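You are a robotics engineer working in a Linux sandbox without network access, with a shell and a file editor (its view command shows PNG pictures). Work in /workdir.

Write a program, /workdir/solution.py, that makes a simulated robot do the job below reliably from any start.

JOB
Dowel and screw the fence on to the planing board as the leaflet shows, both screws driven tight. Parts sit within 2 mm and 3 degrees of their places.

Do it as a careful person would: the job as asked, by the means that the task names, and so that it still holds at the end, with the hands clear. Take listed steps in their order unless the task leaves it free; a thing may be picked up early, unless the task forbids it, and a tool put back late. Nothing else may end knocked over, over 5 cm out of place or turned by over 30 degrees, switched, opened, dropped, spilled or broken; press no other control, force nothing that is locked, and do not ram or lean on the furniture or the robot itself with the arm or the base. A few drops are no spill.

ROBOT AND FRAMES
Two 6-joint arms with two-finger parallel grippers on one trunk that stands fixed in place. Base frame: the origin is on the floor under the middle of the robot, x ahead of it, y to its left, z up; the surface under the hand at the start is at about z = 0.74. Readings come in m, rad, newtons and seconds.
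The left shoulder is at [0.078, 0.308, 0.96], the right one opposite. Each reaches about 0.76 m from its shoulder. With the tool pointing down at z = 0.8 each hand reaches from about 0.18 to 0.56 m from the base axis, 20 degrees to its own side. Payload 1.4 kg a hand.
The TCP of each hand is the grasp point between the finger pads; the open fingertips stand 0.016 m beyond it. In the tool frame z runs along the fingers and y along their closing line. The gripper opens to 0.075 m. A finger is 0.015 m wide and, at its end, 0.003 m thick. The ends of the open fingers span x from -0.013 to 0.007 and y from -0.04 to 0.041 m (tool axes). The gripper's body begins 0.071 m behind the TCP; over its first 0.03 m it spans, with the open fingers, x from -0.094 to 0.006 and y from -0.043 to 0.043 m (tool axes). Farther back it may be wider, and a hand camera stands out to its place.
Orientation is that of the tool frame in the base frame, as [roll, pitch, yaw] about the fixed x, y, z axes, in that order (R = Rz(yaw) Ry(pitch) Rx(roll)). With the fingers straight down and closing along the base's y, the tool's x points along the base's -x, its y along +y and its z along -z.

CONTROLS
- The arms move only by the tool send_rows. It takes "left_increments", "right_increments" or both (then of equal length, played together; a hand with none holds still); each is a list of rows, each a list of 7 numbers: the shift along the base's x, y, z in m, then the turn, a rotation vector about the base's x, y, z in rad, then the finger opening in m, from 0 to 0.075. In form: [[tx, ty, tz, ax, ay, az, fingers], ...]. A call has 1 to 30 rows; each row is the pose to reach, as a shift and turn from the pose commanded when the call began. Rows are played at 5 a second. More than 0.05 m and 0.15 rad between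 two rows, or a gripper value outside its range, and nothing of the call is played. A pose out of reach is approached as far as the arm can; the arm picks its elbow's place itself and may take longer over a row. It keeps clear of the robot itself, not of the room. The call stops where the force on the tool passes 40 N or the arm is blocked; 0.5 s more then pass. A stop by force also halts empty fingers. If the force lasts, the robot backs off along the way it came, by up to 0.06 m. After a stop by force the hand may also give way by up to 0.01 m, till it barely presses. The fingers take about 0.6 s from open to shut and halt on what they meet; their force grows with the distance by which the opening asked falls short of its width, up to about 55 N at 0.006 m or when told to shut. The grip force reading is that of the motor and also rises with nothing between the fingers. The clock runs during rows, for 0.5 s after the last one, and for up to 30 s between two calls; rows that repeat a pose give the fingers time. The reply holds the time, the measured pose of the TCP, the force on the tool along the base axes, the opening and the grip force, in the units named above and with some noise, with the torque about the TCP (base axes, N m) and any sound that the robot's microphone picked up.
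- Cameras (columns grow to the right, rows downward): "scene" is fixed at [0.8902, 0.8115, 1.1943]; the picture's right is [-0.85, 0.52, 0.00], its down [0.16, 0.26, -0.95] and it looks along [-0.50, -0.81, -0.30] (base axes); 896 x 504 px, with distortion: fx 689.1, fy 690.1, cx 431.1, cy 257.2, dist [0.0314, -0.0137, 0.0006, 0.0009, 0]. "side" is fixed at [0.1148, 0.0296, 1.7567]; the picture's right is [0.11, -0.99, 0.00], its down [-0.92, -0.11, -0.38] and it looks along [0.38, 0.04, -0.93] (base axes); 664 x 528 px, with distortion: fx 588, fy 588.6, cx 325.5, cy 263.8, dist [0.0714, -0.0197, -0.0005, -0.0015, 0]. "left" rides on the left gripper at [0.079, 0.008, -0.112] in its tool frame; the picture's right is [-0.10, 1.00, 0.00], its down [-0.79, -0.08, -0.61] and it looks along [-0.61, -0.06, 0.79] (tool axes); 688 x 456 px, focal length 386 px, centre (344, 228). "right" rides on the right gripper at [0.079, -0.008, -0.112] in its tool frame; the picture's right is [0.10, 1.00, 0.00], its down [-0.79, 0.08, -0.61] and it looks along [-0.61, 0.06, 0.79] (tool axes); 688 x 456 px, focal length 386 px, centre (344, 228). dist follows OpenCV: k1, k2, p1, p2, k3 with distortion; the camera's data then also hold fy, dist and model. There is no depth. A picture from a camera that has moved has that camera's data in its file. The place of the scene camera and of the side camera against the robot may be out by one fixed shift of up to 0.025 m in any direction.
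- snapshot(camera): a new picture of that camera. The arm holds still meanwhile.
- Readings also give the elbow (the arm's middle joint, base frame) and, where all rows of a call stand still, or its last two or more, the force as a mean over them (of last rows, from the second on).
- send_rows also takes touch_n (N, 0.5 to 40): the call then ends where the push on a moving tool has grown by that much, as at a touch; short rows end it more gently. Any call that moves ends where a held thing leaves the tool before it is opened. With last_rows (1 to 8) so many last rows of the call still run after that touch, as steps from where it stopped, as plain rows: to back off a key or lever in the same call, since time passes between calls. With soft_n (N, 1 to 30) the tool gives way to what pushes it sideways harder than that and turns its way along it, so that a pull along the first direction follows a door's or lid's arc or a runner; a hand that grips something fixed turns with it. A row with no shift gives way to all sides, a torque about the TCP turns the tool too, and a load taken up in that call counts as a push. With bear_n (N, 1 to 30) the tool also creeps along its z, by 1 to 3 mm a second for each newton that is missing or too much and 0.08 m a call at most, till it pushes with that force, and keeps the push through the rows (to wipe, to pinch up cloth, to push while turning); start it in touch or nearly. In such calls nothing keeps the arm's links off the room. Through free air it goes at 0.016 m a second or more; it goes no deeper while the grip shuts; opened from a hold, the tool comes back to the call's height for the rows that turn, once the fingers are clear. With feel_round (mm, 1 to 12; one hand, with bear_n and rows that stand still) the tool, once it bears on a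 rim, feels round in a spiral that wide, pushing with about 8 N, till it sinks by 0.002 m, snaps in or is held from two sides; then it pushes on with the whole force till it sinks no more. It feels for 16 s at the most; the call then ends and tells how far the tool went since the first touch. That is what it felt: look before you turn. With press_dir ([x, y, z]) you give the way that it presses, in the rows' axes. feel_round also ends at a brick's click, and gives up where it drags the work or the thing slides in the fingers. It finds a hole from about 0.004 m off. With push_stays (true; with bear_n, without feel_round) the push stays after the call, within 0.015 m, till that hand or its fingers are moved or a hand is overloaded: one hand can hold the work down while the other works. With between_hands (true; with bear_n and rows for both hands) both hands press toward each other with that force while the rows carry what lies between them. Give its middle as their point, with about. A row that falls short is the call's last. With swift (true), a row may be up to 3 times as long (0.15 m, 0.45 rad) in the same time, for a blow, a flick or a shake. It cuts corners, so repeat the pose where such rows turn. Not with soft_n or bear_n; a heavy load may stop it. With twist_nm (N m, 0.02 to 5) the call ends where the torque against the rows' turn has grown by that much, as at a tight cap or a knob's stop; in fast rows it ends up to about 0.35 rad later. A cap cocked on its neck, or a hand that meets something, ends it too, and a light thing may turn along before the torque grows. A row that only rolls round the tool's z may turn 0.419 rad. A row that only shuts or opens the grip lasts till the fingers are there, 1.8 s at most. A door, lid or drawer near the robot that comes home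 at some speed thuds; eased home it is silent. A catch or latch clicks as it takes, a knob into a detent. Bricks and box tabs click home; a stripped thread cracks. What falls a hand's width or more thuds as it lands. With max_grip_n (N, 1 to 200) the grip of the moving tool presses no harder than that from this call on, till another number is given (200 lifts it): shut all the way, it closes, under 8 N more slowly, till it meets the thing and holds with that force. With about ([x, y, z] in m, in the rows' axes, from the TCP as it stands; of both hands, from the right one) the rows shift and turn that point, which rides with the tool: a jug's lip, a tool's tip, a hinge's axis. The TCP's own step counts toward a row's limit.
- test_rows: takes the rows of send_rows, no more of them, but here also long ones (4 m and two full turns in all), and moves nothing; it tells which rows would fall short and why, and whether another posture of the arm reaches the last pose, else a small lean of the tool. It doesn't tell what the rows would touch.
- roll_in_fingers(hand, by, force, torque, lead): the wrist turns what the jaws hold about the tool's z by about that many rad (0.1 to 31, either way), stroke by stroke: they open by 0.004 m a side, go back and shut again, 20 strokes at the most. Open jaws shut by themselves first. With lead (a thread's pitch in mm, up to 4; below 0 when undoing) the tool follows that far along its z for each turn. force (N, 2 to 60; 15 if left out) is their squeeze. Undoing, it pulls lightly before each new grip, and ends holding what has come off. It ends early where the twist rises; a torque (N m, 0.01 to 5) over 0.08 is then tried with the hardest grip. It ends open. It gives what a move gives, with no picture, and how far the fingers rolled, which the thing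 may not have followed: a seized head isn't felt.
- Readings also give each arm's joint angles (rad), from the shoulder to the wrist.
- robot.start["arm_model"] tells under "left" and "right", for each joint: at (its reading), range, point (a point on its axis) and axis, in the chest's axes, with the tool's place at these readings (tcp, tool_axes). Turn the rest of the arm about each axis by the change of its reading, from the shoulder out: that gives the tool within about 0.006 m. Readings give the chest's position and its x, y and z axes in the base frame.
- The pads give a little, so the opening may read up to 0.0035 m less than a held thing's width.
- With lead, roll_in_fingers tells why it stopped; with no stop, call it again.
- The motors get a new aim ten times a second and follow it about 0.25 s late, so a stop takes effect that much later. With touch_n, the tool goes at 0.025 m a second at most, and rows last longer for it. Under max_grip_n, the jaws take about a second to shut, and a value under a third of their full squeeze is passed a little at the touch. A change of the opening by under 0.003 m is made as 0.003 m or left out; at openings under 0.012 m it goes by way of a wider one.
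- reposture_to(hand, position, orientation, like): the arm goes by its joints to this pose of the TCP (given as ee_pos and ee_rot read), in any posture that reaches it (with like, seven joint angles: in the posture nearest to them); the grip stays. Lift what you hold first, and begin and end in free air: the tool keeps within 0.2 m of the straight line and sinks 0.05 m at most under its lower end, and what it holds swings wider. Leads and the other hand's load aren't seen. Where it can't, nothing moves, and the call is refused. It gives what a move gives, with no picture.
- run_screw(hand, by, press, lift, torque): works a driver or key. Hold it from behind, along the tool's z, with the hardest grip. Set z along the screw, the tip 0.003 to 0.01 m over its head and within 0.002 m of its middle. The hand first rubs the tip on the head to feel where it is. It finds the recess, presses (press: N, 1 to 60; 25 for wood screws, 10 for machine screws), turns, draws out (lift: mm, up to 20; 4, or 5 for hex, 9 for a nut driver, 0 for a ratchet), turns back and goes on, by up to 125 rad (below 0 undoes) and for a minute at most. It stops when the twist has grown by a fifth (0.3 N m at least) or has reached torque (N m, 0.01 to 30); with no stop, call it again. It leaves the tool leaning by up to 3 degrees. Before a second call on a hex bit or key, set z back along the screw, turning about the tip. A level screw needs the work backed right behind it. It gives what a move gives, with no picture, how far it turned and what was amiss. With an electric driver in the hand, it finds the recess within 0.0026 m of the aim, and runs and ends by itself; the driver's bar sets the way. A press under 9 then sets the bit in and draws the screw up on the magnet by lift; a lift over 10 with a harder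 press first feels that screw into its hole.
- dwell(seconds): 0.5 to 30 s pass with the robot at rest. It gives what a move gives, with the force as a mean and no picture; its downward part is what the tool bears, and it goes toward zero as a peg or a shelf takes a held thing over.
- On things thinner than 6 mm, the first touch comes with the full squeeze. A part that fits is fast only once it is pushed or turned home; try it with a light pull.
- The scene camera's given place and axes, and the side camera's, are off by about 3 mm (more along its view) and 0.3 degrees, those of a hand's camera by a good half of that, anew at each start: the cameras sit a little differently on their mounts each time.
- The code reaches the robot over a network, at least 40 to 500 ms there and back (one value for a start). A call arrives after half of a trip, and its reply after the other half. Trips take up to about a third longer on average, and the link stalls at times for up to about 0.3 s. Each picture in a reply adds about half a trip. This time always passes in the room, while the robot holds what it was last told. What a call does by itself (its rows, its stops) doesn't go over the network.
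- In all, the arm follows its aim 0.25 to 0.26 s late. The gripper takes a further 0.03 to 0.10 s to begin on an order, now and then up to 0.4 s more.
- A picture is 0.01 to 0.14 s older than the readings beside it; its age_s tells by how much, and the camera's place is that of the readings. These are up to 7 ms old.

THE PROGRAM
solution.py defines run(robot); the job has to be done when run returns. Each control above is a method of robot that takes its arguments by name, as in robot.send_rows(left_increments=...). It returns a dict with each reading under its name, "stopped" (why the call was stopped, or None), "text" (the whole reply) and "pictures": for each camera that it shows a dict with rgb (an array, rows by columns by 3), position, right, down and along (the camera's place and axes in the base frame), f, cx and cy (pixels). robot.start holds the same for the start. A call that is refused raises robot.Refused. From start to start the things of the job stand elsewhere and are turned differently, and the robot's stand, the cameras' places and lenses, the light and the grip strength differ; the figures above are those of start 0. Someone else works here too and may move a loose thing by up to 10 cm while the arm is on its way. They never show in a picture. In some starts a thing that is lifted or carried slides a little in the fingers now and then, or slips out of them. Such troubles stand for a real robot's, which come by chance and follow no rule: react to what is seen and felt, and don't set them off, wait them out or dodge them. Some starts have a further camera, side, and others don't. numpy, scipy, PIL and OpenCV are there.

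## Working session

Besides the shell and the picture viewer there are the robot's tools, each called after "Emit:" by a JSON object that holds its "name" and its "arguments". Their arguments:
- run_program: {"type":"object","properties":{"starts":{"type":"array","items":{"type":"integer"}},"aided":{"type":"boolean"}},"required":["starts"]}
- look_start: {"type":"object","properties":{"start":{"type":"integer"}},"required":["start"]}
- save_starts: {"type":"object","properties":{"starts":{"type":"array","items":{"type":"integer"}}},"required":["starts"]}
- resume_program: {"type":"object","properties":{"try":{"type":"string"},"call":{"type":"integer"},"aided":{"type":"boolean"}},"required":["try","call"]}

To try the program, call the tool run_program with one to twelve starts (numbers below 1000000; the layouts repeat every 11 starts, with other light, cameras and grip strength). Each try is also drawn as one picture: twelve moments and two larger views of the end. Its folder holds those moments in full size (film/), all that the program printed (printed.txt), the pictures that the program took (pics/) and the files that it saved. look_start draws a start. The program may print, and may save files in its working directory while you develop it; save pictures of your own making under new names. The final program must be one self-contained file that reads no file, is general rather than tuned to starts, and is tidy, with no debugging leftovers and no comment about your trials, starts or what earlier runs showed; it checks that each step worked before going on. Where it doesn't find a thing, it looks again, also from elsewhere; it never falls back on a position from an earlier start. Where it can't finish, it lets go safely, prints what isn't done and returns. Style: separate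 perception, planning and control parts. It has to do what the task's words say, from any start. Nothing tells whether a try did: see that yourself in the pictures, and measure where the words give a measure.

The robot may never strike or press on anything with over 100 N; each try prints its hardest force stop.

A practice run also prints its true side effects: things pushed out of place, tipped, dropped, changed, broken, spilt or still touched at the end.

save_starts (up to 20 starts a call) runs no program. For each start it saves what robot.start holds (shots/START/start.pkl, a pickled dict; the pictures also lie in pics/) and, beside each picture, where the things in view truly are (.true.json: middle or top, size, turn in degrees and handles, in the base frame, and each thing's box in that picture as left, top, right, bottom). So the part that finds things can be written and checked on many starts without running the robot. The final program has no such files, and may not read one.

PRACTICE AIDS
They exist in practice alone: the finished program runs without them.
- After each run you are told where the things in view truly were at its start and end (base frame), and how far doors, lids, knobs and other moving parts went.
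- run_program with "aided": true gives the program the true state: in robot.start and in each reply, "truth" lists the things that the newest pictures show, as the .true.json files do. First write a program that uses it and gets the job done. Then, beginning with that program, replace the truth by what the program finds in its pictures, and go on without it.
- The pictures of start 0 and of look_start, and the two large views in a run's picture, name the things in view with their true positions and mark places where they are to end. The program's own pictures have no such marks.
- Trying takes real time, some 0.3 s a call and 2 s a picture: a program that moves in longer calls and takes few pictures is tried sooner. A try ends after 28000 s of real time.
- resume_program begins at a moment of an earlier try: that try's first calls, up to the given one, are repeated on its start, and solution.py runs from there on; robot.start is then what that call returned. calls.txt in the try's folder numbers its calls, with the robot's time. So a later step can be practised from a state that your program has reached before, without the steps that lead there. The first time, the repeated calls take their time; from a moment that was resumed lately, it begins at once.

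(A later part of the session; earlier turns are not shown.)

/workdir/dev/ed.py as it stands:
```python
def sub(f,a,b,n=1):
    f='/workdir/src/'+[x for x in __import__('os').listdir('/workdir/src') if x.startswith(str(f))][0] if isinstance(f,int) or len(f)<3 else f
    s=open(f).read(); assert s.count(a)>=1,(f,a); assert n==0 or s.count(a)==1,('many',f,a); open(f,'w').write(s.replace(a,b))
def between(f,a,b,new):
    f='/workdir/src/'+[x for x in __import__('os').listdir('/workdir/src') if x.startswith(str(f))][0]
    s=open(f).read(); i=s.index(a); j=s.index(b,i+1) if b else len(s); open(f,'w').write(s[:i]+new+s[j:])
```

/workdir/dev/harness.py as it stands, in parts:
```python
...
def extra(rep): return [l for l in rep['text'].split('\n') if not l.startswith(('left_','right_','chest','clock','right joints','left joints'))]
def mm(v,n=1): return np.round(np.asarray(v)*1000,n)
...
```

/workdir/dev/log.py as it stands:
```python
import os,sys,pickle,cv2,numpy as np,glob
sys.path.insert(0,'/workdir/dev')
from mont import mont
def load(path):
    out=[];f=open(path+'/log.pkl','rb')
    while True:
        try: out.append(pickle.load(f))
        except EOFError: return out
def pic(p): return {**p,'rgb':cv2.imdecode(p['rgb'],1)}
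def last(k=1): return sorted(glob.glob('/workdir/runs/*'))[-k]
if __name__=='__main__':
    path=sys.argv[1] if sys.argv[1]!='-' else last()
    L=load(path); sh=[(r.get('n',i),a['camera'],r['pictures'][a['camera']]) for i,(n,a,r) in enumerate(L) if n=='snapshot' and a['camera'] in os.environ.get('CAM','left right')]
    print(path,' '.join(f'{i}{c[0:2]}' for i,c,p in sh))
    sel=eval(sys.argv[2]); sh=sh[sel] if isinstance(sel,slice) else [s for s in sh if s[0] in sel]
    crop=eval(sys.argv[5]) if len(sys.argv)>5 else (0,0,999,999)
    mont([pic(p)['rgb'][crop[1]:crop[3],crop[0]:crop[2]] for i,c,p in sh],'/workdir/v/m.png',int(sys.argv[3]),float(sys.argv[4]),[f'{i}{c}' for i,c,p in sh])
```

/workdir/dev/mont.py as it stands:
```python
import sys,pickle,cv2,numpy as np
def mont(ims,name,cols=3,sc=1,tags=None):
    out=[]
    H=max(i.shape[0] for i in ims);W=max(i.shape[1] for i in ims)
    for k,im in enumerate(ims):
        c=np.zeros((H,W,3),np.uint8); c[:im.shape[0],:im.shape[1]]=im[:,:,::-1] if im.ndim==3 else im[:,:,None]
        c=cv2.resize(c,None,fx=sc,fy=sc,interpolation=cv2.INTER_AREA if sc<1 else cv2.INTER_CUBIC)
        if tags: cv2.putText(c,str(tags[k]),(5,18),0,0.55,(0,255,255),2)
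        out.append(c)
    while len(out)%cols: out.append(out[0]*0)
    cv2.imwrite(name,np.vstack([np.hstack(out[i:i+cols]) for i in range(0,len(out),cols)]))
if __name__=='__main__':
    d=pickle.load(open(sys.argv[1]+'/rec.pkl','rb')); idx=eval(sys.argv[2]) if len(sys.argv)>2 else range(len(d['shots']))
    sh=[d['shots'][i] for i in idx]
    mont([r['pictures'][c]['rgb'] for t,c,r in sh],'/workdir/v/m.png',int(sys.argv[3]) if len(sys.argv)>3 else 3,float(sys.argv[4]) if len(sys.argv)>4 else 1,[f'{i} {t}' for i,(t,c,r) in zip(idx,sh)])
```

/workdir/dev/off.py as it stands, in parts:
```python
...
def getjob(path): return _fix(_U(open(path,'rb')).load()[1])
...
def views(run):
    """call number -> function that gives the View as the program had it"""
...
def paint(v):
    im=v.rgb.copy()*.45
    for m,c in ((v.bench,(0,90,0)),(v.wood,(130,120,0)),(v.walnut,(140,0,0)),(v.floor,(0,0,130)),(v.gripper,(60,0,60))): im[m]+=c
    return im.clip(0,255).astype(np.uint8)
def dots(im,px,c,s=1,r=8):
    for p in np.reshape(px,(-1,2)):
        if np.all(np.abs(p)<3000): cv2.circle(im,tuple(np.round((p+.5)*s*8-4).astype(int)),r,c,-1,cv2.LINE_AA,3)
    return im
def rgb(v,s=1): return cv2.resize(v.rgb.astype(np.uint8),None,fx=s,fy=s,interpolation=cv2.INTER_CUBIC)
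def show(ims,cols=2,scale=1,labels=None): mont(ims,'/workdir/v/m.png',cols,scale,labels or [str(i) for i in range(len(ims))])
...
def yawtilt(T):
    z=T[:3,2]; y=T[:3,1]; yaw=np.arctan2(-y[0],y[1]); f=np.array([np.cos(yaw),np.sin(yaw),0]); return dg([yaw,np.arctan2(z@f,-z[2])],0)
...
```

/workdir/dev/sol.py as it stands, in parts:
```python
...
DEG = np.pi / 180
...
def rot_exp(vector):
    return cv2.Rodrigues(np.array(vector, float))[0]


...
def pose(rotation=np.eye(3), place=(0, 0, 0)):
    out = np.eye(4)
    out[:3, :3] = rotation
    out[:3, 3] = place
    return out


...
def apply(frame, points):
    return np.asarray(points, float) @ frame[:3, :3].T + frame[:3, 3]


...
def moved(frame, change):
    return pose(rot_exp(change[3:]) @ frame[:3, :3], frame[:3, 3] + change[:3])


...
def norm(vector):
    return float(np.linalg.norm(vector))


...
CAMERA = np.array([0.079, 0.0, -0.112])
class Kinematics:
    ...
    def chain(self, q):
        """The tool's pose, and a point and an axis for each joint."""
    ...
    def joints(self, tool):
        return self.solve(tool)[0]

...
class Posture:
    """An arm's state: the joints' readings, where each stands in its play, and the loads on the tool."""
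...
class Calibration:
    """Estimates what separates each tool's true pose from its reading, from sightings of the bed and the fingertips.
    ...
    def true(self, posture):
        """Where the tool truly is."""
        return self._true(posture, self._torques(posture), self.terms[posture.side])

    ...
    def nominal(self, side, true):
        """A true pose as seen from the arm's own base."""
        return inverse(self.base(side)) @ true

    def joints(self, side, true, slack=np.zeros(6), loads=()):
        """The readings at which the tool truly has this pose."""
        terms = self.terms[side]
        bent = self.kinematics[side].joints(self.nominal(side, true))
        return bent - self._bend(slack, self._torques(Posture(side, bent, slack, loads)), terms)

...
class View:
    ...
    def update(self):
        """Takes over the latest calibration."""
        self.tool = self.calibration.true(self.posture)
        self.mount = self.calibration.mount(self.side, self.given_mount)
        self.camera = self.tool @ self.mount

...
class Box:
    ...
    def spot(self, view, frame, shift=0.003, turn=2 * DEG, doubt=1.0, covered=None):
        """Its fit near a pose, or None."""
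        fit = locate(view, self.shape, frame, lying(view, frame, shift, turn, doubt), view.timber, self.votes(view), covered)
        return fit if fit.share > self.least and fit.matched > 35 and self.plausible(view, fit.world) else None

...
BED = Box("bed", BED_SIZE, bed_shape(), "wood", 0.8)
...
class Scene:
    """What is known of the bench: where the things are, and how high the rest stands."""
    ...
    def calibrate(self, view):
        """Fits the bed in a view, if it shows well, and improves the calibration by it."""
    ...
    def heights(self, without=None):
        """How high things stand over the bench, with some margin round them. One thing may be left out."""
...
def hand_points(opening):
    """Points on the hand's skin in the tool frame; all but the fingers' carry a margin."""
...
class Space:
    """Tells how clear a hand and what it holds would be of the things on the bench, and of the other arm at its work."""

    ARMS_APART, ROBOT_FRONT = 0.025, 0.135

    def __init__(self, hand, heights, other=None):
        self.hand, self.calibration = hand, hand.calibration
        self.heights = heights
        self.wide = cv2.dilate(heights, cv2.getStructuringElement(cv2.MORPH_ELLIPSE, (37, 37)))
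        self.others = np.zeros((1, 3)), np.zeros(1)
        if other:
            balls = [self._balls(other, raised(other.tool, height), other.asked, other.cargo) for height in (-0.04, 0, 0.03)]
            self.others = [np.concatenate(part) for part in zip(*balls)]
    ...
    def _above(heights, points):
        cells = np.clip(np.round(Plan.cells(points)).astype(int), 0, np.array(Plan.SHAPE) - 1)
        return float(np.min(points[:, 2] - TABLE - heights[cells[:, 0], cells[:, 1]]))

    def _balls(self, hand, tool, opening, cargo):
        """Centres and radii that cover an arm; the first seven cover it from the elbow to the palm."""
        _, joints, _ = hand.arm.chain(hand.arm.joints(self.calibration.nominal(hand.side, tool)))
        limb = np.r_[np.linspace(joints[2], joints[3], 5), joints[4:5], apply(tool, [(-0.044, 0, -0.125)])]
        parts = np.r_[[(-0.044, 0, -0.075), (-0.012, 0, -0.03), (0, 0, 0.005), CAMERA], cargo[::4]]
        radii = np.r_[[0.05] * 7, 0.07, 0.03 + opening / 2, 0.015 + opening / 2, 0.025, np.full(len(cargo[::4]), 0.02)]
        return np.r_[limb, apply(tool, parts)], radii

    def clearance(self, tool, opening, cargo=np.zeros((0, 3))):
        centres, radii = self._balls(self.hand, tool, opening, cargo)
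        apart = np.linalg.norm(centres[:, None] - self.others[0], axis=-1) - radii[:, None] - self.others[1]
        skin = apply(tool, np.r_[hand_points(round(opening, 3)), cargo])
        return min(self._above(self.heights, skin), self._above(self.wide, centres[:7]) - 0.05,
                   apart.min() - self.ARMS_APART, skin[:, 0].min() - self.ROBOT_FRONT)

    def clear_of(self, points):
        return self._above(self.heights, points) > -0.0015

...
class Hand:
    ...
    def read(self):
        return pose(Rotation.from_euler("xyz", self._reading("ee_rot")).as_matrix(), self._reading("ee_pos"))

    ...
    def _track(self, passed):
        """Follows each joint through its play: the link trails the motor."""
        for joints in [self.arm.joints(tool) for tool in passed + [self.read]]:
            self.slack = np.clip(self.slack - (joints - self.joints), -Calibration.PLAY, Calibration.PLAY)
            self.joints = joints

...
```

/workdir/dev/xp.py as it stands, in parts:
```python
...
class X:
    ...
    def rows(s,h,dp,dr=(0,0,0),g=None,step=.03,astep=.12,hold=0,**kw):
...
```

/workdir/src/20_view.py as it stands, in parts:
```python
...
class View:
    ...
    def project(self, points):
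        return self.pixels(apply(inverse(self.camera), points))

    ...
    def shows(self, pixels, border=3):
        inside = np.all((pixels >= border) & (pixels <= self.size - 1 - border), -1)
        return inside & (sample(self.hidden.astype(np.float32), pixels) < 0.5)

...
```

```bash
cd /workdir; W=170 dev/n runs/050_start17 | grep -v -e ' home' -e ' bed ' | sed -n 1,30p; ls runs/050_start17/film
```

```text
30 sightings 9 misfit 76 marks 1 tips ['left', 'right'] ('bed', 451.0, 10.0, -7.0) ('block', 608.0, -222.0, -0.0) ('fence', 650.0, 17.0, -89.0) ('stand', 446.0, 193.0, 4.
30 CHECKPOINT findingtheparts
30 clock 58.6
30 dowel [591.9 220.3 744] left cost 0.2
32 seen [0.5 -0.4 0] -0.66
37 take left height 2.8 width 6.2
43 put 2.2
57 take right height 3.1 width 6.2
61 held 7.2 [0.3 -0.9] 0.157
69 surface 3.8
74 off [-0.6 0.2 -2.4]
77 peck 0 [3.1 5.5 7.9]
140 CHECKPOINT dowel1
140 clock 213.2
140 dowel [600.4 56.4 744] left cost 0.6
143 seen [2.9 1.1 0] -0.03
161 take left height 19.3 width 0
164 TROUBLE the grip missed take:1901 < _fetch:2002 < _staged:1974 < fit:1960 < persist:2490
173 dowel [601.4 56.7 744] left cost 0.6
176 seen [1.7 0.6 0] 1.47
194 take left height 20.5 width 0
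197 TROUBLE the grip missed take:1901 < _fetch:2002 < _staged:1974 < fit:1960 < persist:2490
206 dowel [601.9 56.1 744] left cost 0.6
209 seen [1.3 1.4 0] 1.68
227 take left height 18.8 width 0
230 TROUBLE the grip missed take:1901 < _fetch:2002 < _staged:1974 < fit:1960 < persist:2490
239 dowel [601.1 56.2 744] left cost 0.6
242 seen [1.3 1.3 0] 0.65
260 take left height 19.2 width 0
263 TROUBLE the grip missed take:1901 < _fetch:2002 < _staged:1974 < fit:1960 < persist:2490
00_0s.png
01_27s.png
02_52s.png
03_77s.png
04_104s.png
05_136s.png
06_173s.png
07_217s.png
08_268s.png
09_335s.png
10_418s.png
11_493s.png
```

View /workdir/runs/050_start17/film.png

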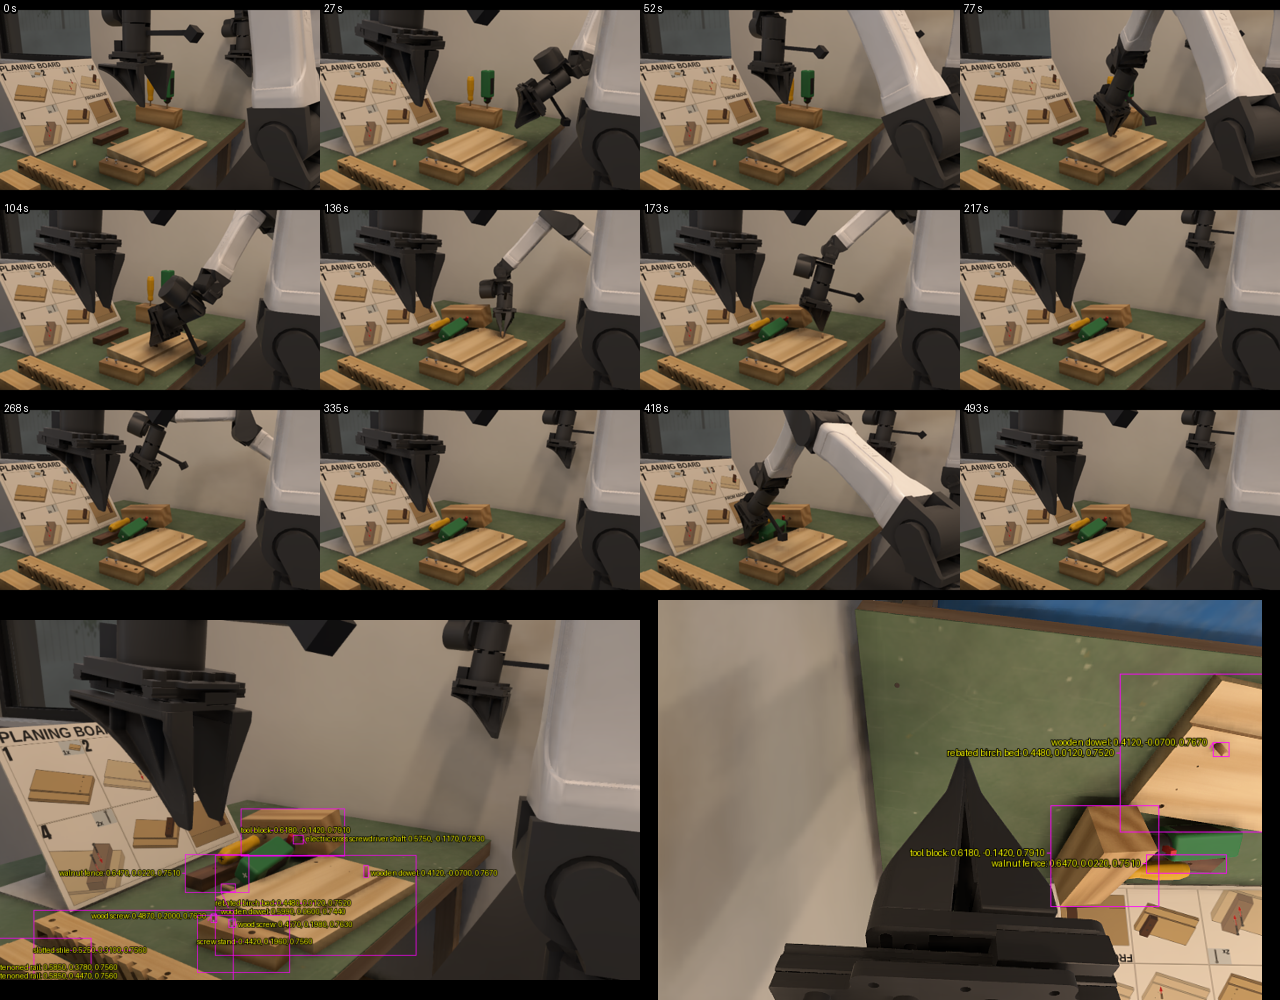

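```bash
cd /workdir; cat > dev/replay.py <<'E'
import sys; sys.path.insert(0,'/workdir/dev')
exec(open('/workdir/dev/off.py').read())
run,ck,side,a,b=sys.argv[1],sys.argv[2],sys.argv[3],int(sys.argv[4]),int(sys.argv[5])
job=getjob(f'{run}/{ck}.pkl'); crew=job.crew; h=getattr(crew,side)
sp=Space(h,crew.scene.heights())
L=load(run); prev=None
for n,arg,r in L:
    if a<=r['n']<=b and n=='send_rows' and f'{side}_increments' in arg:
        crew.link.readings.update(r); rows=np.array(arg[f'{side}_increments']); end=h.read
        start=pose(rot_exp(rows[-1,3:6]).T@end[:3,:3],end[:3,3]-rows[-1,:3]); print(r['n'],len(rows),r[f'{side}_ft_force'],extra(r)[:1] if r['stopped'] else '')
        for row in rows[::max(1,len(rows)//8)].tolist()+[rows[-1].tolist()]:
            T=moved(start,np.array(row[:6])); q=h.arm.joints(T); T=h.calibration.true(Posture(side,q,np.zeros(6)))
            if len(rows)>4: print('   ',mm(T[:3,3],0),yawtilt(T),'cam',mm(apply(T,CAMERA),0),'wrist',mm(h.arm.chain(q)[1][3:5].ravel(),0),'clear',mm(sp.clearance(T,row[6]),0))
E
python3 dev/replay.py runs/050_start17 findingtheparts right 58 63; python3 dev/log.py runs/050_start17 "[61,64,65,66]" 2 0.7
```

```text
58 2 [-0.5, -1.0, 0.2] 
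59 5 [-0.5, -1.3, -0.8] 
    [446.  32. 779.] [-8. 58.] cam [310.  51. 770.] wrist [295.  16. 962. 323.  54. 905.] clear 1.0
    [447.  33. 790.] [-8. 58.] cam [311.  51. 782.] wrist [296.  16. 973. 324.  54. 917.] clear 12.0
    [447.  33. 804.] [-8. 58.] cam [311.  51. 796.] wrist [296.  16. 987. 324.  54. 931.] clear 26.0
    [447.  32. 813.] [-8. 58.] cam [311.  51. 805.] wrist [296.  16. 996. 324.  54. 940.] clear 35.0
    [447.  32. 815.] [-8. 58.] cam [311.  51. 807.] wrist [296.  16. 999. 324.  54. 942.] clear 37.0
    [447.  32. 815.] [-8. 58.] cam [311.  51. 807.] wrist [296.  16. 999. 324.  54. 942.] clear 37.0
60 21 [-0.8, 0.3, 0.1] 
    [445.  32. 834.] [-8. 58.] cam [309.  51. 825.] wrist [ 294.   16. 1017.  322.   54.  960.] clear 56.0
    [450. -20. 843.] [-13.  51.] cam [317.  10. 853.] wrist [ 324.  -13. 1047.  350.   15.  984.] clear 64.0
    [442. -88. 847.] [-20.  40.] cam [319. -40. 882.] wrist [ 358.  -56. 1071.  377.  -40. 1002.] clear 66.0
    [ 418. -149.  859.] [-27.  30.] cam [313. -82. 916.] wrist [ 382. -101. 1094.  392.  -95. 1021.] clear 101.0
    [ 398. -174.  860.] [-33.  19.] cam [ 314. -101.  940.] wrist [ 403. -137. 1102.  405. -136. 1028.] clear 103.0
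    [ 392. -170.  853.] [-38.   7.] cam [ 328. -104.  954.] wrist [ 424. -164. 1094.  422. -165. 1020.] clear 96.0
    [ 391. -166.  853.] [-45.  -5.] cam [ 347. -111.  971.] wrist [ 443. -194. 1087.  437. -195. 1013.] clear 97.0
    [ 394. -162.  860.] [-53. -16.] cam [ 369. -124.  989.] wrist [ 458. -224. 1079.  448. -226. 1006.] clear 104.0
    [ 403. -160.  873.] [-62. -27.] cam [ 394. -144. 1009.] wrist [ 471. -257. 1071.  457. -258.  999.] clear 112.0
    [ 409. -161.  837.] [-65. -32.] cam [ 406. -153.  974.] wrist [ 476. -269. 1026.  460. -270.  953.] clear 65.0
    [ 407. -161.  810.] [-65. -32.] cam [ 404. -153.  946.] wrist [ 474. -269.  998.  459. -271.  925.] clear 38.0
    [ 407. -161.  810.] [-65. -32.] cam [ 404. -153.  946.] wrist [ 474. -269.  998.  459. -271.  925.] clear 38.0
62 7 [-0.3, -0.2, 0.7] 
    [ 406. -161.  821.] [-65. -31.] cam [ 403. -152.  958.] wrist [ 474. -268. 1010.  458. -269.  938.] clear 49.0
    [ 407. -157.  842.] [-65. -31.] cam [ 404. -148.  978.] wrist [ 474. -264. 1030.  459. -265.  958.] clear 70.0
    [ 413. -130.  843.] [-65. -31.] cam [ 410. -121.  979.] wrist [ 477. -236. 1032.  465. -238.  960.] clear 34.0
    [ 416. -102.  844.] [-65. -31.] cam [413. -93. 981.] wrist [ 477. -208. 1034.  468. -210.  961.] clear 35.0
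    [418. -81. 838.] [-65. -32.] cam [415. -73. 975.] wrist [ 476. -187. 1028.  469. -189.  955.] clear 59.0
    [418. -81. 820.] [-65. -32.] cam [415. -73. 956.] wrist [ 476. -187. 1010.  469. -189.  936.] clear 41.0
    [418. -81. 815.] [-65. -32.] cam [415. -73. 952.] wrist [ 476. -187. 1005.  469. -189.  932.] clear 37.0
    [418. -81. 815.] [-65. -32.] cam [415. -73. 952.] wrist [ 476. -187. 1005.  469. -189.  932.] clear 37.0
63 3 [0.2, 0.2, 1.4] 
runs/050_start17 2le 4ri 7ri 9ri 11ri 13ri 15ri 17ri 20le 22le 24le 26le 28le 30le 32le 50ri 61ri 65ri 84ri 93ri 105ri 115ri 125ri 134ri 143le 166le 168le 171ri 173ri 176le 199le 201le 204ri 206ri 209le 232le 234le 237ri 239ri 242le 265le 267le 270ri 272ri 275le
```

View /workdir/v/m.png

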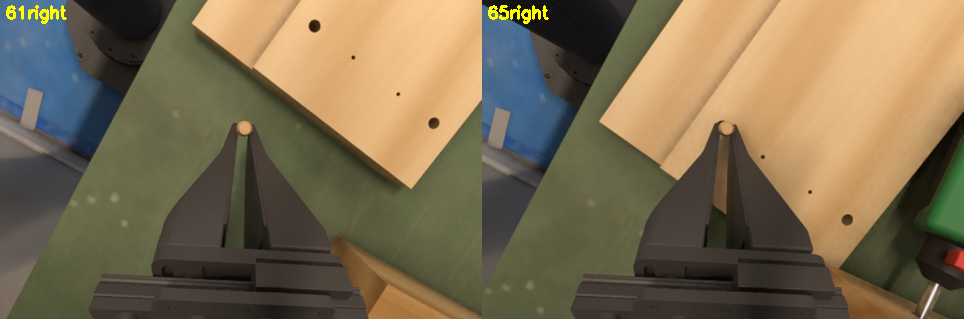

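```bash
cd /workdir; cat > dev/armfit.py <<'E'
import sys; sys.path.insert(0,'/workdir/dev')
exec(open('/workdir/dev/off.py').read())
def overlay(r,p,crew,s=2):
    im=cv2.resize(p['rgb'],None,fx=s,fy=s,interpolation=cv2.INTER_CUBIC); im=(255*(im/255.)**0.6).astype(np.uint8)
    R=np.array([p['right'],p['down'],p['along']]); K=np.array([[p['f'],0,p['cx']],[0,p['fy'],p['cy']],[0,0,1]])
    def proj(P):
        c=(np.atleast_2d(P)-p['position'])@R.T; return cv2.projectPoints(c,np.zeros(3),np.zeros(3),K,np.array(p['dist'],float))[0][:,0]*s,c[:,2]
    crew.link.readings.update(r)
    for h in (crew.left,crew.right):
        h._track([]); sp=Space(h,crew.scene.heights()); c,rad=sp._balls(h,h.tool,h.opening,np.zeros((0,3)))
        px,z=proj(c)
        for q,zz,ra in zip(px,z,rad):
            if zz>0.1: cv2.circle(im,tuple(q.astype(int)),int(ra/zz*p['f']*s),(255,255,0),1)
        _,j,ax=h.arm.chain(h.joints)
        for k,col in ((3,(0,255,0)),(4,(255,0,0))):
            dots(im,proj(j[k]+np.outer(np.arange(-.06,.121,.02),ax[k]))[0],col,1,16); dots(im,proj(j[k])[0],(255,255,255),1,24)
    return im
if __name__=='__main__':
    ims=[]
    for run,n,crop in eval(sys.argv[1]):
        crew=getjob(f'runs/{run}/findingtheparts.pkl').crew
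        for nm,a,r in load('runs/'+run):
            if r['n']==n: ims.append(overlay(r,pic(r['pictures']['scene']),crew)[crop[1]*2:crop[3]*2,crop[0]*2:crop[2]*2])
    show(ims,2,1)
E
python3 dev/armfit.py "[('050_start12',0,(270,0,620,260)),('050_start17',0,(270,0,620,260))]"; grep -c . runs/050_start12/calls.txt; CAM=scene python3 dev/log.py runs/050_start12 "slice(0,1)" 1 1 >/tmp/o; python3 dev/armfit.py "[('050_start12',0,(230,0,630,260)),('050_start17',0,(270,0,670,260))]"; cut -c1-300 /tmp/o
```

```text
651
runs/050_start12 370sc 372sc 374sc 376sc 378sc 380sc 389sc 407sc 422sc 424sc 426sc 428sc 430sc 432sc 434sc 437sc 439sc 441sc 443sc 445sc 447sc 449sc 451sc 453sc 455sc 457sc 459sc 461sc 463sc 465sc 468sc 471sc 473sc 475sc 495sc 497sc 499sc 501sc 503sc 505sc 514sc 531sc 543sc 556sc 558sc 560sc 562sc 5
```

View /workdir/v/m.png

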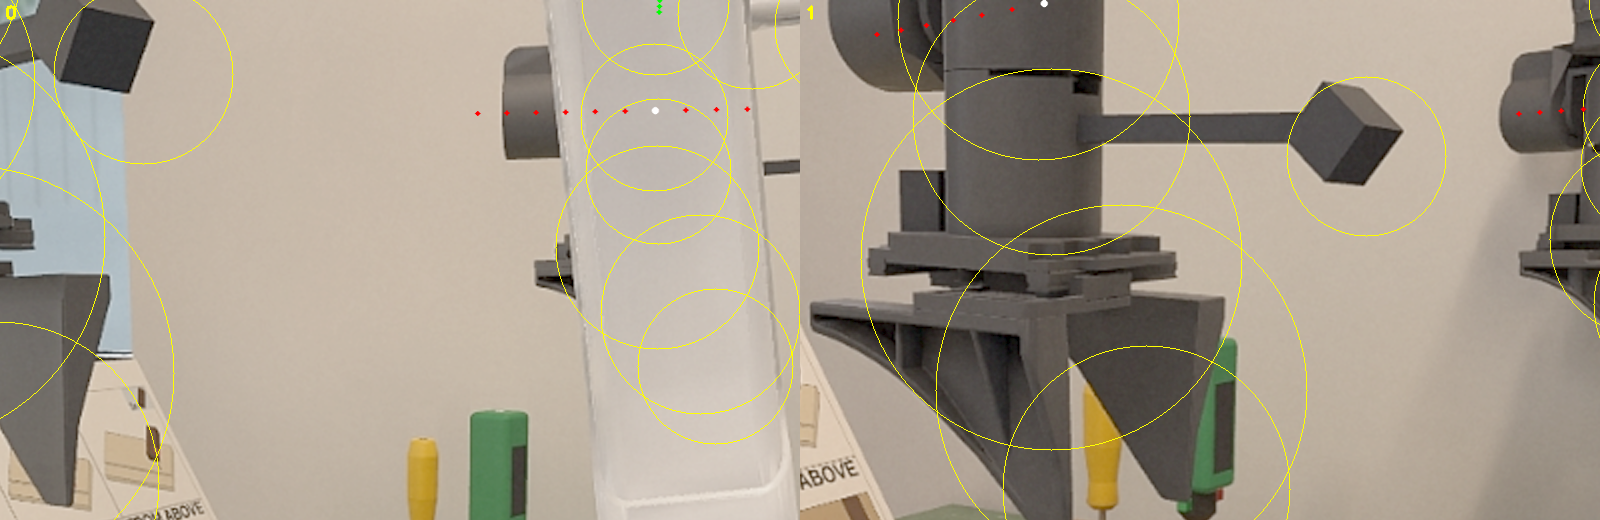

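```bash
cd /workdir; python3 - <<'E'
exec(open('/workdir/dev/ed.py').read())
between(30,'    def _balls(self','    def clear_of','''    def _balls(self, hand, tool, opening, cargo):
        """Centres and radii that cover an arm. The first few cover it from the elbow to the palm, with the wrist's motor."""
        _, joints, axes = hand.arm.chain(hand.arm.joints(self.calibration.nominal(hand.side, tool)))
        limb = np.r_[np.linspace(joints[2], joints[3], 5), joints[4] + np.outer((0, 0.035, 0.068), axes[4]), apply(tool, [(-0.044, 0, -0.125)])]
        parts = np.r_[[(-0.044, 0, -0.075), (-0.012, 0, -0.03), (0, 0, 0.005), CAMERA], cargo[::4]]
        radii = np.r_[[0.05] * self.LIMB, 0.07, 0.03 + opening / 2, 0.015 + opening / 2, 0.025, np.full(len(cargo[::4]), 0.02)]
        return np.r_[limb, apply(tool, parts)], radii

    def clearance(self, tool, opening, cargo=np.zeros((0, 3))):
        centres, radii = self._balls(self.hand, tool, opening, cargo)
        apart = np.linalg.norm(centres[:, None] - self.others[0], axis=-1) - radii[:, None] - self.others[1]
        skin = apply(tool, np.r_[hand_points(round(opening, 3)), cargo])
        return min(self._above(self.heights, skin), self._above(self.wide, centres[:self.LIMB]) - 0.05,
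                   apart.min() - self.ARMS_APART, skin[:, 0].min() - self.ROBOT_FRONT)

''')
sub(30,"    ARMS_APART, ROBOT_FRONT = 0.025, 0.135\n","    ARMS_APART, ROBOT_FRONT, LIMB = 0.025, 0.135, 9\n")
E
grep -n "class Plan" -A45 src/20_view.py; python3 dev/armfit.py "[('050_start12',437,(100,0,500,330)),('050_start12',463,(100,0,500,330)),('050_start16',0,(200,0,600,260)),('050_start21',0,(200,0,600,260))]"
```

```text
303:class Plan:
304-    """A grid over the bench, seen from above: rows run along x, columns along y."""
305-
306-    CELL = 0.0025
307-    CORNER = np.array([0.15, -0.6])
308-    SHAPE = (320, 460)
309-
310-    @classmethod
311-    def places(cls, cells):
312-        return cls.CORNER + cls.CELL * np.asarray(cells)
313-
314-    @classmethod
315-    def cells(cls, points):
316-        return (np.asarray(points)[..., :2] - cls.CORNER) / cls.CELL
317-
318-    @classmethod
319-    def warp(cls, view, image, height):
320-        """What an image of the view shows on the level at that height; zero where it shows nothing."""
321-        level = np.array([[0, cls.CELL, cls.CORNER[0]], [cls.CELL, 0, cls.CORNER[1]], [0, 0, height], [0, 0, 1]])
322-        lens = np.array([[view.focal, 0, view.centre[0]], [0, view.focal, view.centre[1]], [0, 0, 1]])
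323-        matrix = lens @ inverse(view.camera)[:3] @ level
324-        rows, columns = np.ogrid[:cls.SHAPE[0], :cls.SHAPE[1]]
325-        ahead = matrix[2, 0] * columns + matrix[2, 1] * rows + matrix[2, 2] > 0.02
326-        return ahead * cv2.warpPerspective(image.astype(np.float32), matrix, cls.SHAPE[::-1],
327-                                           flags=cv2.INTER_LINEAR | cv2.WARP_INVERSE_MAP)
328-
329-    @classmethod
330-    def footprint(cls, frame, size):
331-        corners = apply(frame, np.array([(-1, -1, 0), (1, -1, 0), (1, 1, 0), (-1, 1, 0)]) * size / 2)
332-        mask = np.zeros(cls.SHAPE, np.uint8)
333-        cv2.fillConvexPoly(mask, np.round(16 * cls.cells(corners)[:, ::-1]).astype(np.int32), 1, shift=4)
334-        return mask > 0
335-
336-
337-def search_box(views, votes, size, count, height=TABLE):
338-    """The likeliest places for a box that lies at that height. Votes gives a view's pixels for (1) and against (-1)."""
339-    levels = [Plan.warp(view, votes(view), height + size[2]) for view in views]
340-    against = np.min(levels, 0)
341-    evidence = np.where(against < -0.5, against, np.max(levels, 0))[::2, ::2].astype(np.float32)
342-    cell, ring = 2 * Plan.CELL, 0.015
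343-    half = int((np.hypot(*size[:2]) / 2 + 2 * ring) / cell)
344-    grid = np.stack(np.mgrid[-half:half + 1, -half:half + 1], -1) * cell
345-    yaws, scores = np.arange(-90, 90, 4) * DEG, []
346-    for yaw in yaws:
347-        outside = np.max(np.abs(grid @ rot_z(yaw)[:2, :2]) - size[:2] / 2, -1)
348-        inner, outer = outside < 0, (outside > 0) & (outside < ring)
```

View /workdir/v/m.png

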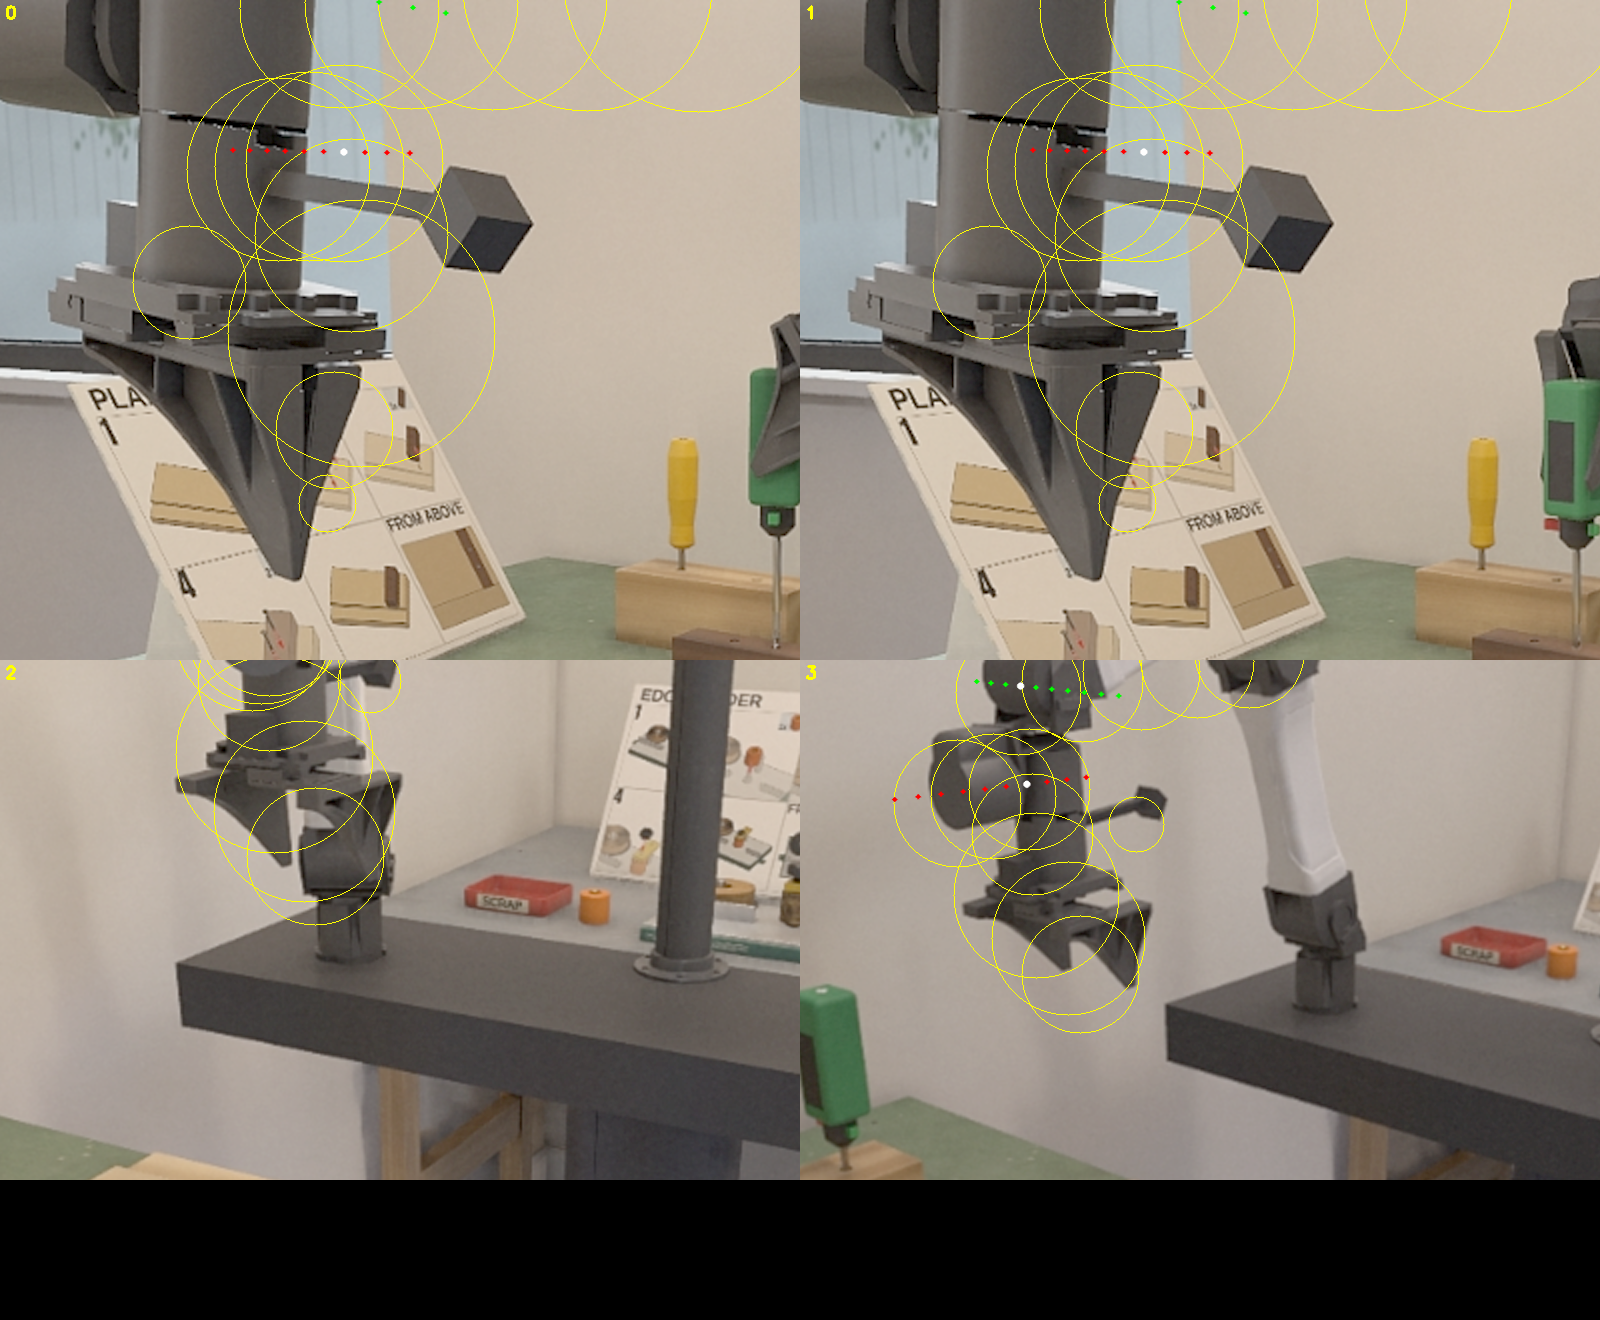

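```bash
cd /workdir; cat > dev/sv.py <<'E'
import sys; sys.path.insert(0,'/workdir/dev')
exec(open('/workdir/dev/off.py').read())
def resurvey(run,verbose=True,upto=30):
    V=views(run); crew=getjob(run+'/findingtheparts.pkl').crew
    cal=Calibration(crew.calibration.kinematics); scene=Scene(cal); vs=[]
    for n in sorted(V):
        if n>upto: break
        v=V[n](cal=cal); v.n=n
        if n<5: continue
        k=len(cal.sightings); scene.calibrate(v); vs.append(v)
        if verbose: print(n,v.side,len(cal.sightings)-k,round(cal.misfit),end=' | ')
    return cal,scene,vs
if __name__=='__main__':
    run='runs/050_start11'
    cal,scene,vs=resurvey(run); print()
    ims=[]
    for v in vs:
        v.update()
        if v.side=='left' or v.n in (7,13):
            f=BED.spot(v,scene[BED],0.001,0.2*DEG,8); print(v.n,f and (round(f.share,2),f.matched), round(v.shows(v.project(apply(scene[BED],BED.shape.points))).mean(),2))
            if v.n in (7,20,22,24): ims+=[dots(rgb(v),v.project(apply(scene[BED],BED.shape.points)),(255,0,0)),paint(v)]
    show(ims,4,0.55)
E
python3 dev/sv.py; sed -n 140,302p src/20_view.py
```

```text
7 right 1 3 | 9 right 1 11 | 11 right 0 11 | 13 right 1 17 | 15 right 1 25 | 17 right 1 28 | 20 left 0 28 | 22 left 0 28 | 24 left 0 28 | 26 left 0 28 | 28 left 0 28 | 30 left 0 28 | 
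7 (0.99, 266) 0.93
13 (1.0, 104) 0.41
20 None 0.92
22 None 0.98
24 None 0.11
26 None 0.25
28 None 0.0
30 None 0.13
        """Which points lie between two faces that the eye sees."""
        return self.sharp & (np.sum(unit(eye - self.points) * self.outward, 1) > 0.2)

    def hole(self, centre, radius, count=12):
        angles = np.arange(count) * 2 * np.pi / count
        ring = np.c_[np.cos(angles), np.sin(angles), np.zeros(count)]
        self._add(np.add(centre, radius * ring), UP, -ring, True)

    @classmethod
    def box(cls, size, holes=(), pitch=0.004):
        """A box that stands on the origin, with holes (x, radius) along the middle of its top."""
        shape = cls()
        x, y, z = size * (0.5, 0.5, 1)
        shape.face((-x, -y, z), (x, y, z), UP, pitch)
        for sign in (-1, 1):
            shape.face((sign * x, -y, 0), (sign * x, y, z), (sign, 0, 0), 2 * pitch, skip=[UP])
            shape.face((-x, sign * y, 0), (x, sign * y, z), (0, sign, 0), 2 * pitch, skip=[UP])
        for along, radius in holes:
            shape.hole((along, 0, z), radius)
        return shape

    @classmethod
    def rod(cls, eye, radius, length):
        """The outline of a round rod along x, as an eye at that place sees it."""
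        shape, axis = cls(), np.array([1.0, 0, 0])
        shape.sharp = False
        toward = unit(eye * (0, 1, 1))
        side = np.cross(axis, toward)
        angles = np.linspace(-1, 1, 5)[:, None]
        for sign in (-1, 1):
            half = axis * (length / 2 - 0.001)
            shape.edge(sign * radius * side - half, sign * radius * side + half, toward, sign * side, 0.002)
            ring = np.cos(angles) * toward + np.sin(angles) * side
            end = sign * axis * (length / 2 - 0.0004)
            if sign * unit(eye - end)[0] > 0.1:
                shape._add(end - radius * ring, sign * axis, -ring, False)
            else:
                shape._add(end + radius * ring, ring, sign * axis, False)
        return shape


class Fit:
    """A shape's pose in the tool frame, and how well the picture bears it out."""

    def __init__(self, view, in_tool, information, expected, matched, scatter):
        self.in_tool, self.information, self.world = in_tool, information, view.tool @ in_tool
        self.expected, self.matched, self.scatter = expected, matched, scatter
        self.share = matched / max(expected, 1)
        self.score = matched * self.share


def find_edges(view, pixels, across, reach, inside, outside):
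    """Looks along each normal for the step from an inside to an outside mask; gives its offset and whether it was found."""
    steps = np.arange(-reach - 3, reach + 3.01, 0.5)
    line = pixels[:, None] + steps[None, :, None] * across[:, None]
    along = across[:, None, ::-1] * [1, -1]
    colour = sum(sample(view.linear, line + k * along) for k in (-1, 0, 1)) / 3
    change = colour[:, 2:] - colour[:, :-2]
    root = np.sqrt(colour + 1e-3)
    strength = np.linalg.norm(root[:, 2:] - root[:, :-2], axis=-1)
    peak = np.zeros_like(strength, bool)
    peak[:, 5:-5] = (strength[:, 5:-5] >= strength[:, 4:-6]) & (strength[:, 5:-5] >= strength[:, 6:-4])
    middle = line[:, 1:-1]
    peak &= sample(inside, middle - 2.2 * across[:, None]) > 0.5
    peak &= sample(outside, middle + 2.2 * across[:, None]) > 0.5
    score = peak * np.minimum(strength, 0.15) * np.exp(-0.5 * (steps[1:-1] / reach) ** 2)
    best, rows = np.clip(np.argmax(score, 1), 4, score.shape[1] - 5), np.arange(len(pixels))
    window = change[rows[:, None], best[:, None] + np.arange(-4, 5)]
    weights = np.einsum("nkc,nc->nk", window, unit(window[:, 4]))
    weights = np.maximum(weights - 0.35 * weights[:, 4:5], 0)
    weights[:, 5:] *= np.cumprod(weights[:, 5:] > 0, 1)
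    weights[:, 3::-1] *= np.cumprod(weights[:, 3::-1] > 0, 1)
    offset = steps[1:-1][best] + 0.5 * (weights @ np.arange(-4, 5)) / (weights.sum(1) + 1e-12)
    return offset, (score[rows, best] > 0) & (strength[rows, best] > 0.018)


def fit_shape(view, shape, in_tool, covariance, inside, outside=None, reaches=(8, 5, 3, 2, 2), covered=None):
    """Refines a shape's pose in the tool frame from its edges, with a Gaussian prior on a twist about the TCP."""
    prior, start = np.linalg.inv(covariance), in_tool
    to_camera = inverse(view.mount)
    inside = inside.astype(np.float32)
    outside = np.ones_like(inside) if outside is None else outside.astype(np.float32)
    anything = np.ones_like(inside)
    for reach in reaches:
        frame = to_camera @ in_tool
        points = apply(frame, shape.points)
        normals, outward = shape.normals @ frame[:3, :3].T, shape.outward @ frame[:3, :3].T
        pixels = view.pixels(points)
        tangent = unit(view.pixels(points + 1e-4 * np.cross(normals, outward)) - pixels)
        across = tangent[:, ::-1] * [1, -1]
        across *= np.sign(np.sum((view.pixels(points + 1e-4 * outward) - pixels) * across, 1))[:, None]
        use = (np.sum(unit(points) * normals, 1) < -0.08) & (points[:, 2] > 0.03) & view.shows(pixels)
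        use &= ~shape.rim | (reach <= 3)
        if covered is not None:
            use &= sample(covered.astype(np.float32), pixels) < 0.5
        if use.sum() < 6:
            return Fit(view, start, np.zeros((6, 6)), int(use.sum()), 0, 9.0)
        crease = shape.creases(apply(inverse(frame), np.zeros(3)))
        pixels, across, kind = pixels[use], across[use], np.where(shape.rim, 2, crease)[use]
        offset, found = np.zeros(len(kind)), np.zeros(len(kind), bool)
        for index in np.unique(kind):
            some = kind == index
            beyond = (outside, inside, anything)[index]
            offset[some], found[some] = find_edges(view, pixels[some], across[some], reach, inside, beyond)
        edges = pixels + offset[:, None] * across
        found &= view.shows(edges)
        for _ in range(3):
            held = apply(in_tool, shape.points[use])
            seen = apply(to_camera, held)
            miss = np.sum((view.pixels(seen) - edges) * across, 1)
            pull = np.c_[across, -np.sum(across * seen[:, :2], 1) / seen[:, 2]] * (view.focal / seen[:, 2:]) @ to_camera[:3, :3]
            jacobian = np.c_[pull, np.cross(held, pull)]
            weight = found / (1 + (miss / (0.25 * reach)) ** 2) / 0.5 ** 2
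            information = jacobian.T @ (jacobian * weight[:, None])
            gradient = jacobian.T @ (weight * miss) + prior @ twist_log(in_tool @ inverse(start))
            in_tool = twist_exp(-np.linalg.solve(information + prior, gradient)) @ in_tool
    good = found & (np.abs(miss) < 0.9)
    fit = Fit(view, in_tool, information, int(use.sum()), int(good.sum()), np.median(np.abs(miss[found])) if found.any() else 9.0)
    fit.edges, fit.good = edges, good
    return fit


def align_roughly(view, shape, in_tool, covariance, evidence, margin):
    """Cross-entropy search for the pose at which the outline has evidence inside it and none outside."""
    random = np.random.default_rng(0)
    to_camera, mean, prior = inverse(view.mount), np.zeros(6), np.linalg.inv(covariance)
    eye = apply(inverse(in_tool), view.mount[:3, 3])
    keep = np.flatnonzero(~shape.rim & ~shape.creases(eye) & (np.sum((eye - shape.points) * shape.normals, 1) > 0))[::2]
    scale = view.focal / norm(eye)
    for band in np.geomspace(margin, 0.003, 7):
        blurred = cv2.GaussianBlur(evidence.astype(np.float32), (0, 0), 0.4 * band * scale)
        blurred[[0, -1]] = blurred[:, [0, -1]] = 0
        twists = random.multivariate_normal(mean, covariance, 500)
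        turns = Rotation.from_rotvec(twists[:, 3:]).as_matrix()
        score = -0.5 * np.einsum("ni,ij,nj->n", twists, prior, twists)
        for sign in (1, -1):
            points = apply(in_tool, shape.points[keep] - sign * band * shape.outward[keep])
            placed = points @ turns.transpose(0, 2, 1) + twists[:, None, :3]
            score += sign * sample(blurred, view.pixels(apply(to_camera, placed))).sum(1)
        best = twists[np.argsort(-score)[:35]]
        mean, covariance = best.mean(0), 1.4 * np.cov(best.T) + 1e-12 * np.eye(6)
    return twist_exp(mean) @ in_tool


def lying(view, frame, shift, turn, doubt=1.0):
    """Covariance, in the tool frame, of a thing that lies flat: it may have slid and turned, and the arm has its doubt."""
    lever = adjoint(inverse(view.tool) @ frame)
    slide = spread((shift, shift, 0), (0, 0, turn))
    return lever @ slide @ lever.T + spread(0.0015 * doubt, 0.3 * DEG * doubt)


def locate(view, shape, frame, covariance, inside, evidence, covered=None):
    """The best fit of a shape near a pose in the base frame."""
    in_tool = inverse(view.tool) @ frame
    fit = fit_shape(view, shape, in_tool, covariance, inside, covered=covered)
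    for margin in (0.008, 0.02):
        if fit.share < 0.93:
            rough = align_roughly(view, shape, in_tool, covariance, evidence, margin)
            other = fit_shape(view, shape, rough, covariance, inside, covered=covered)
            fit = max(fit, other, key=lambda f: f.score)
    return fit
```

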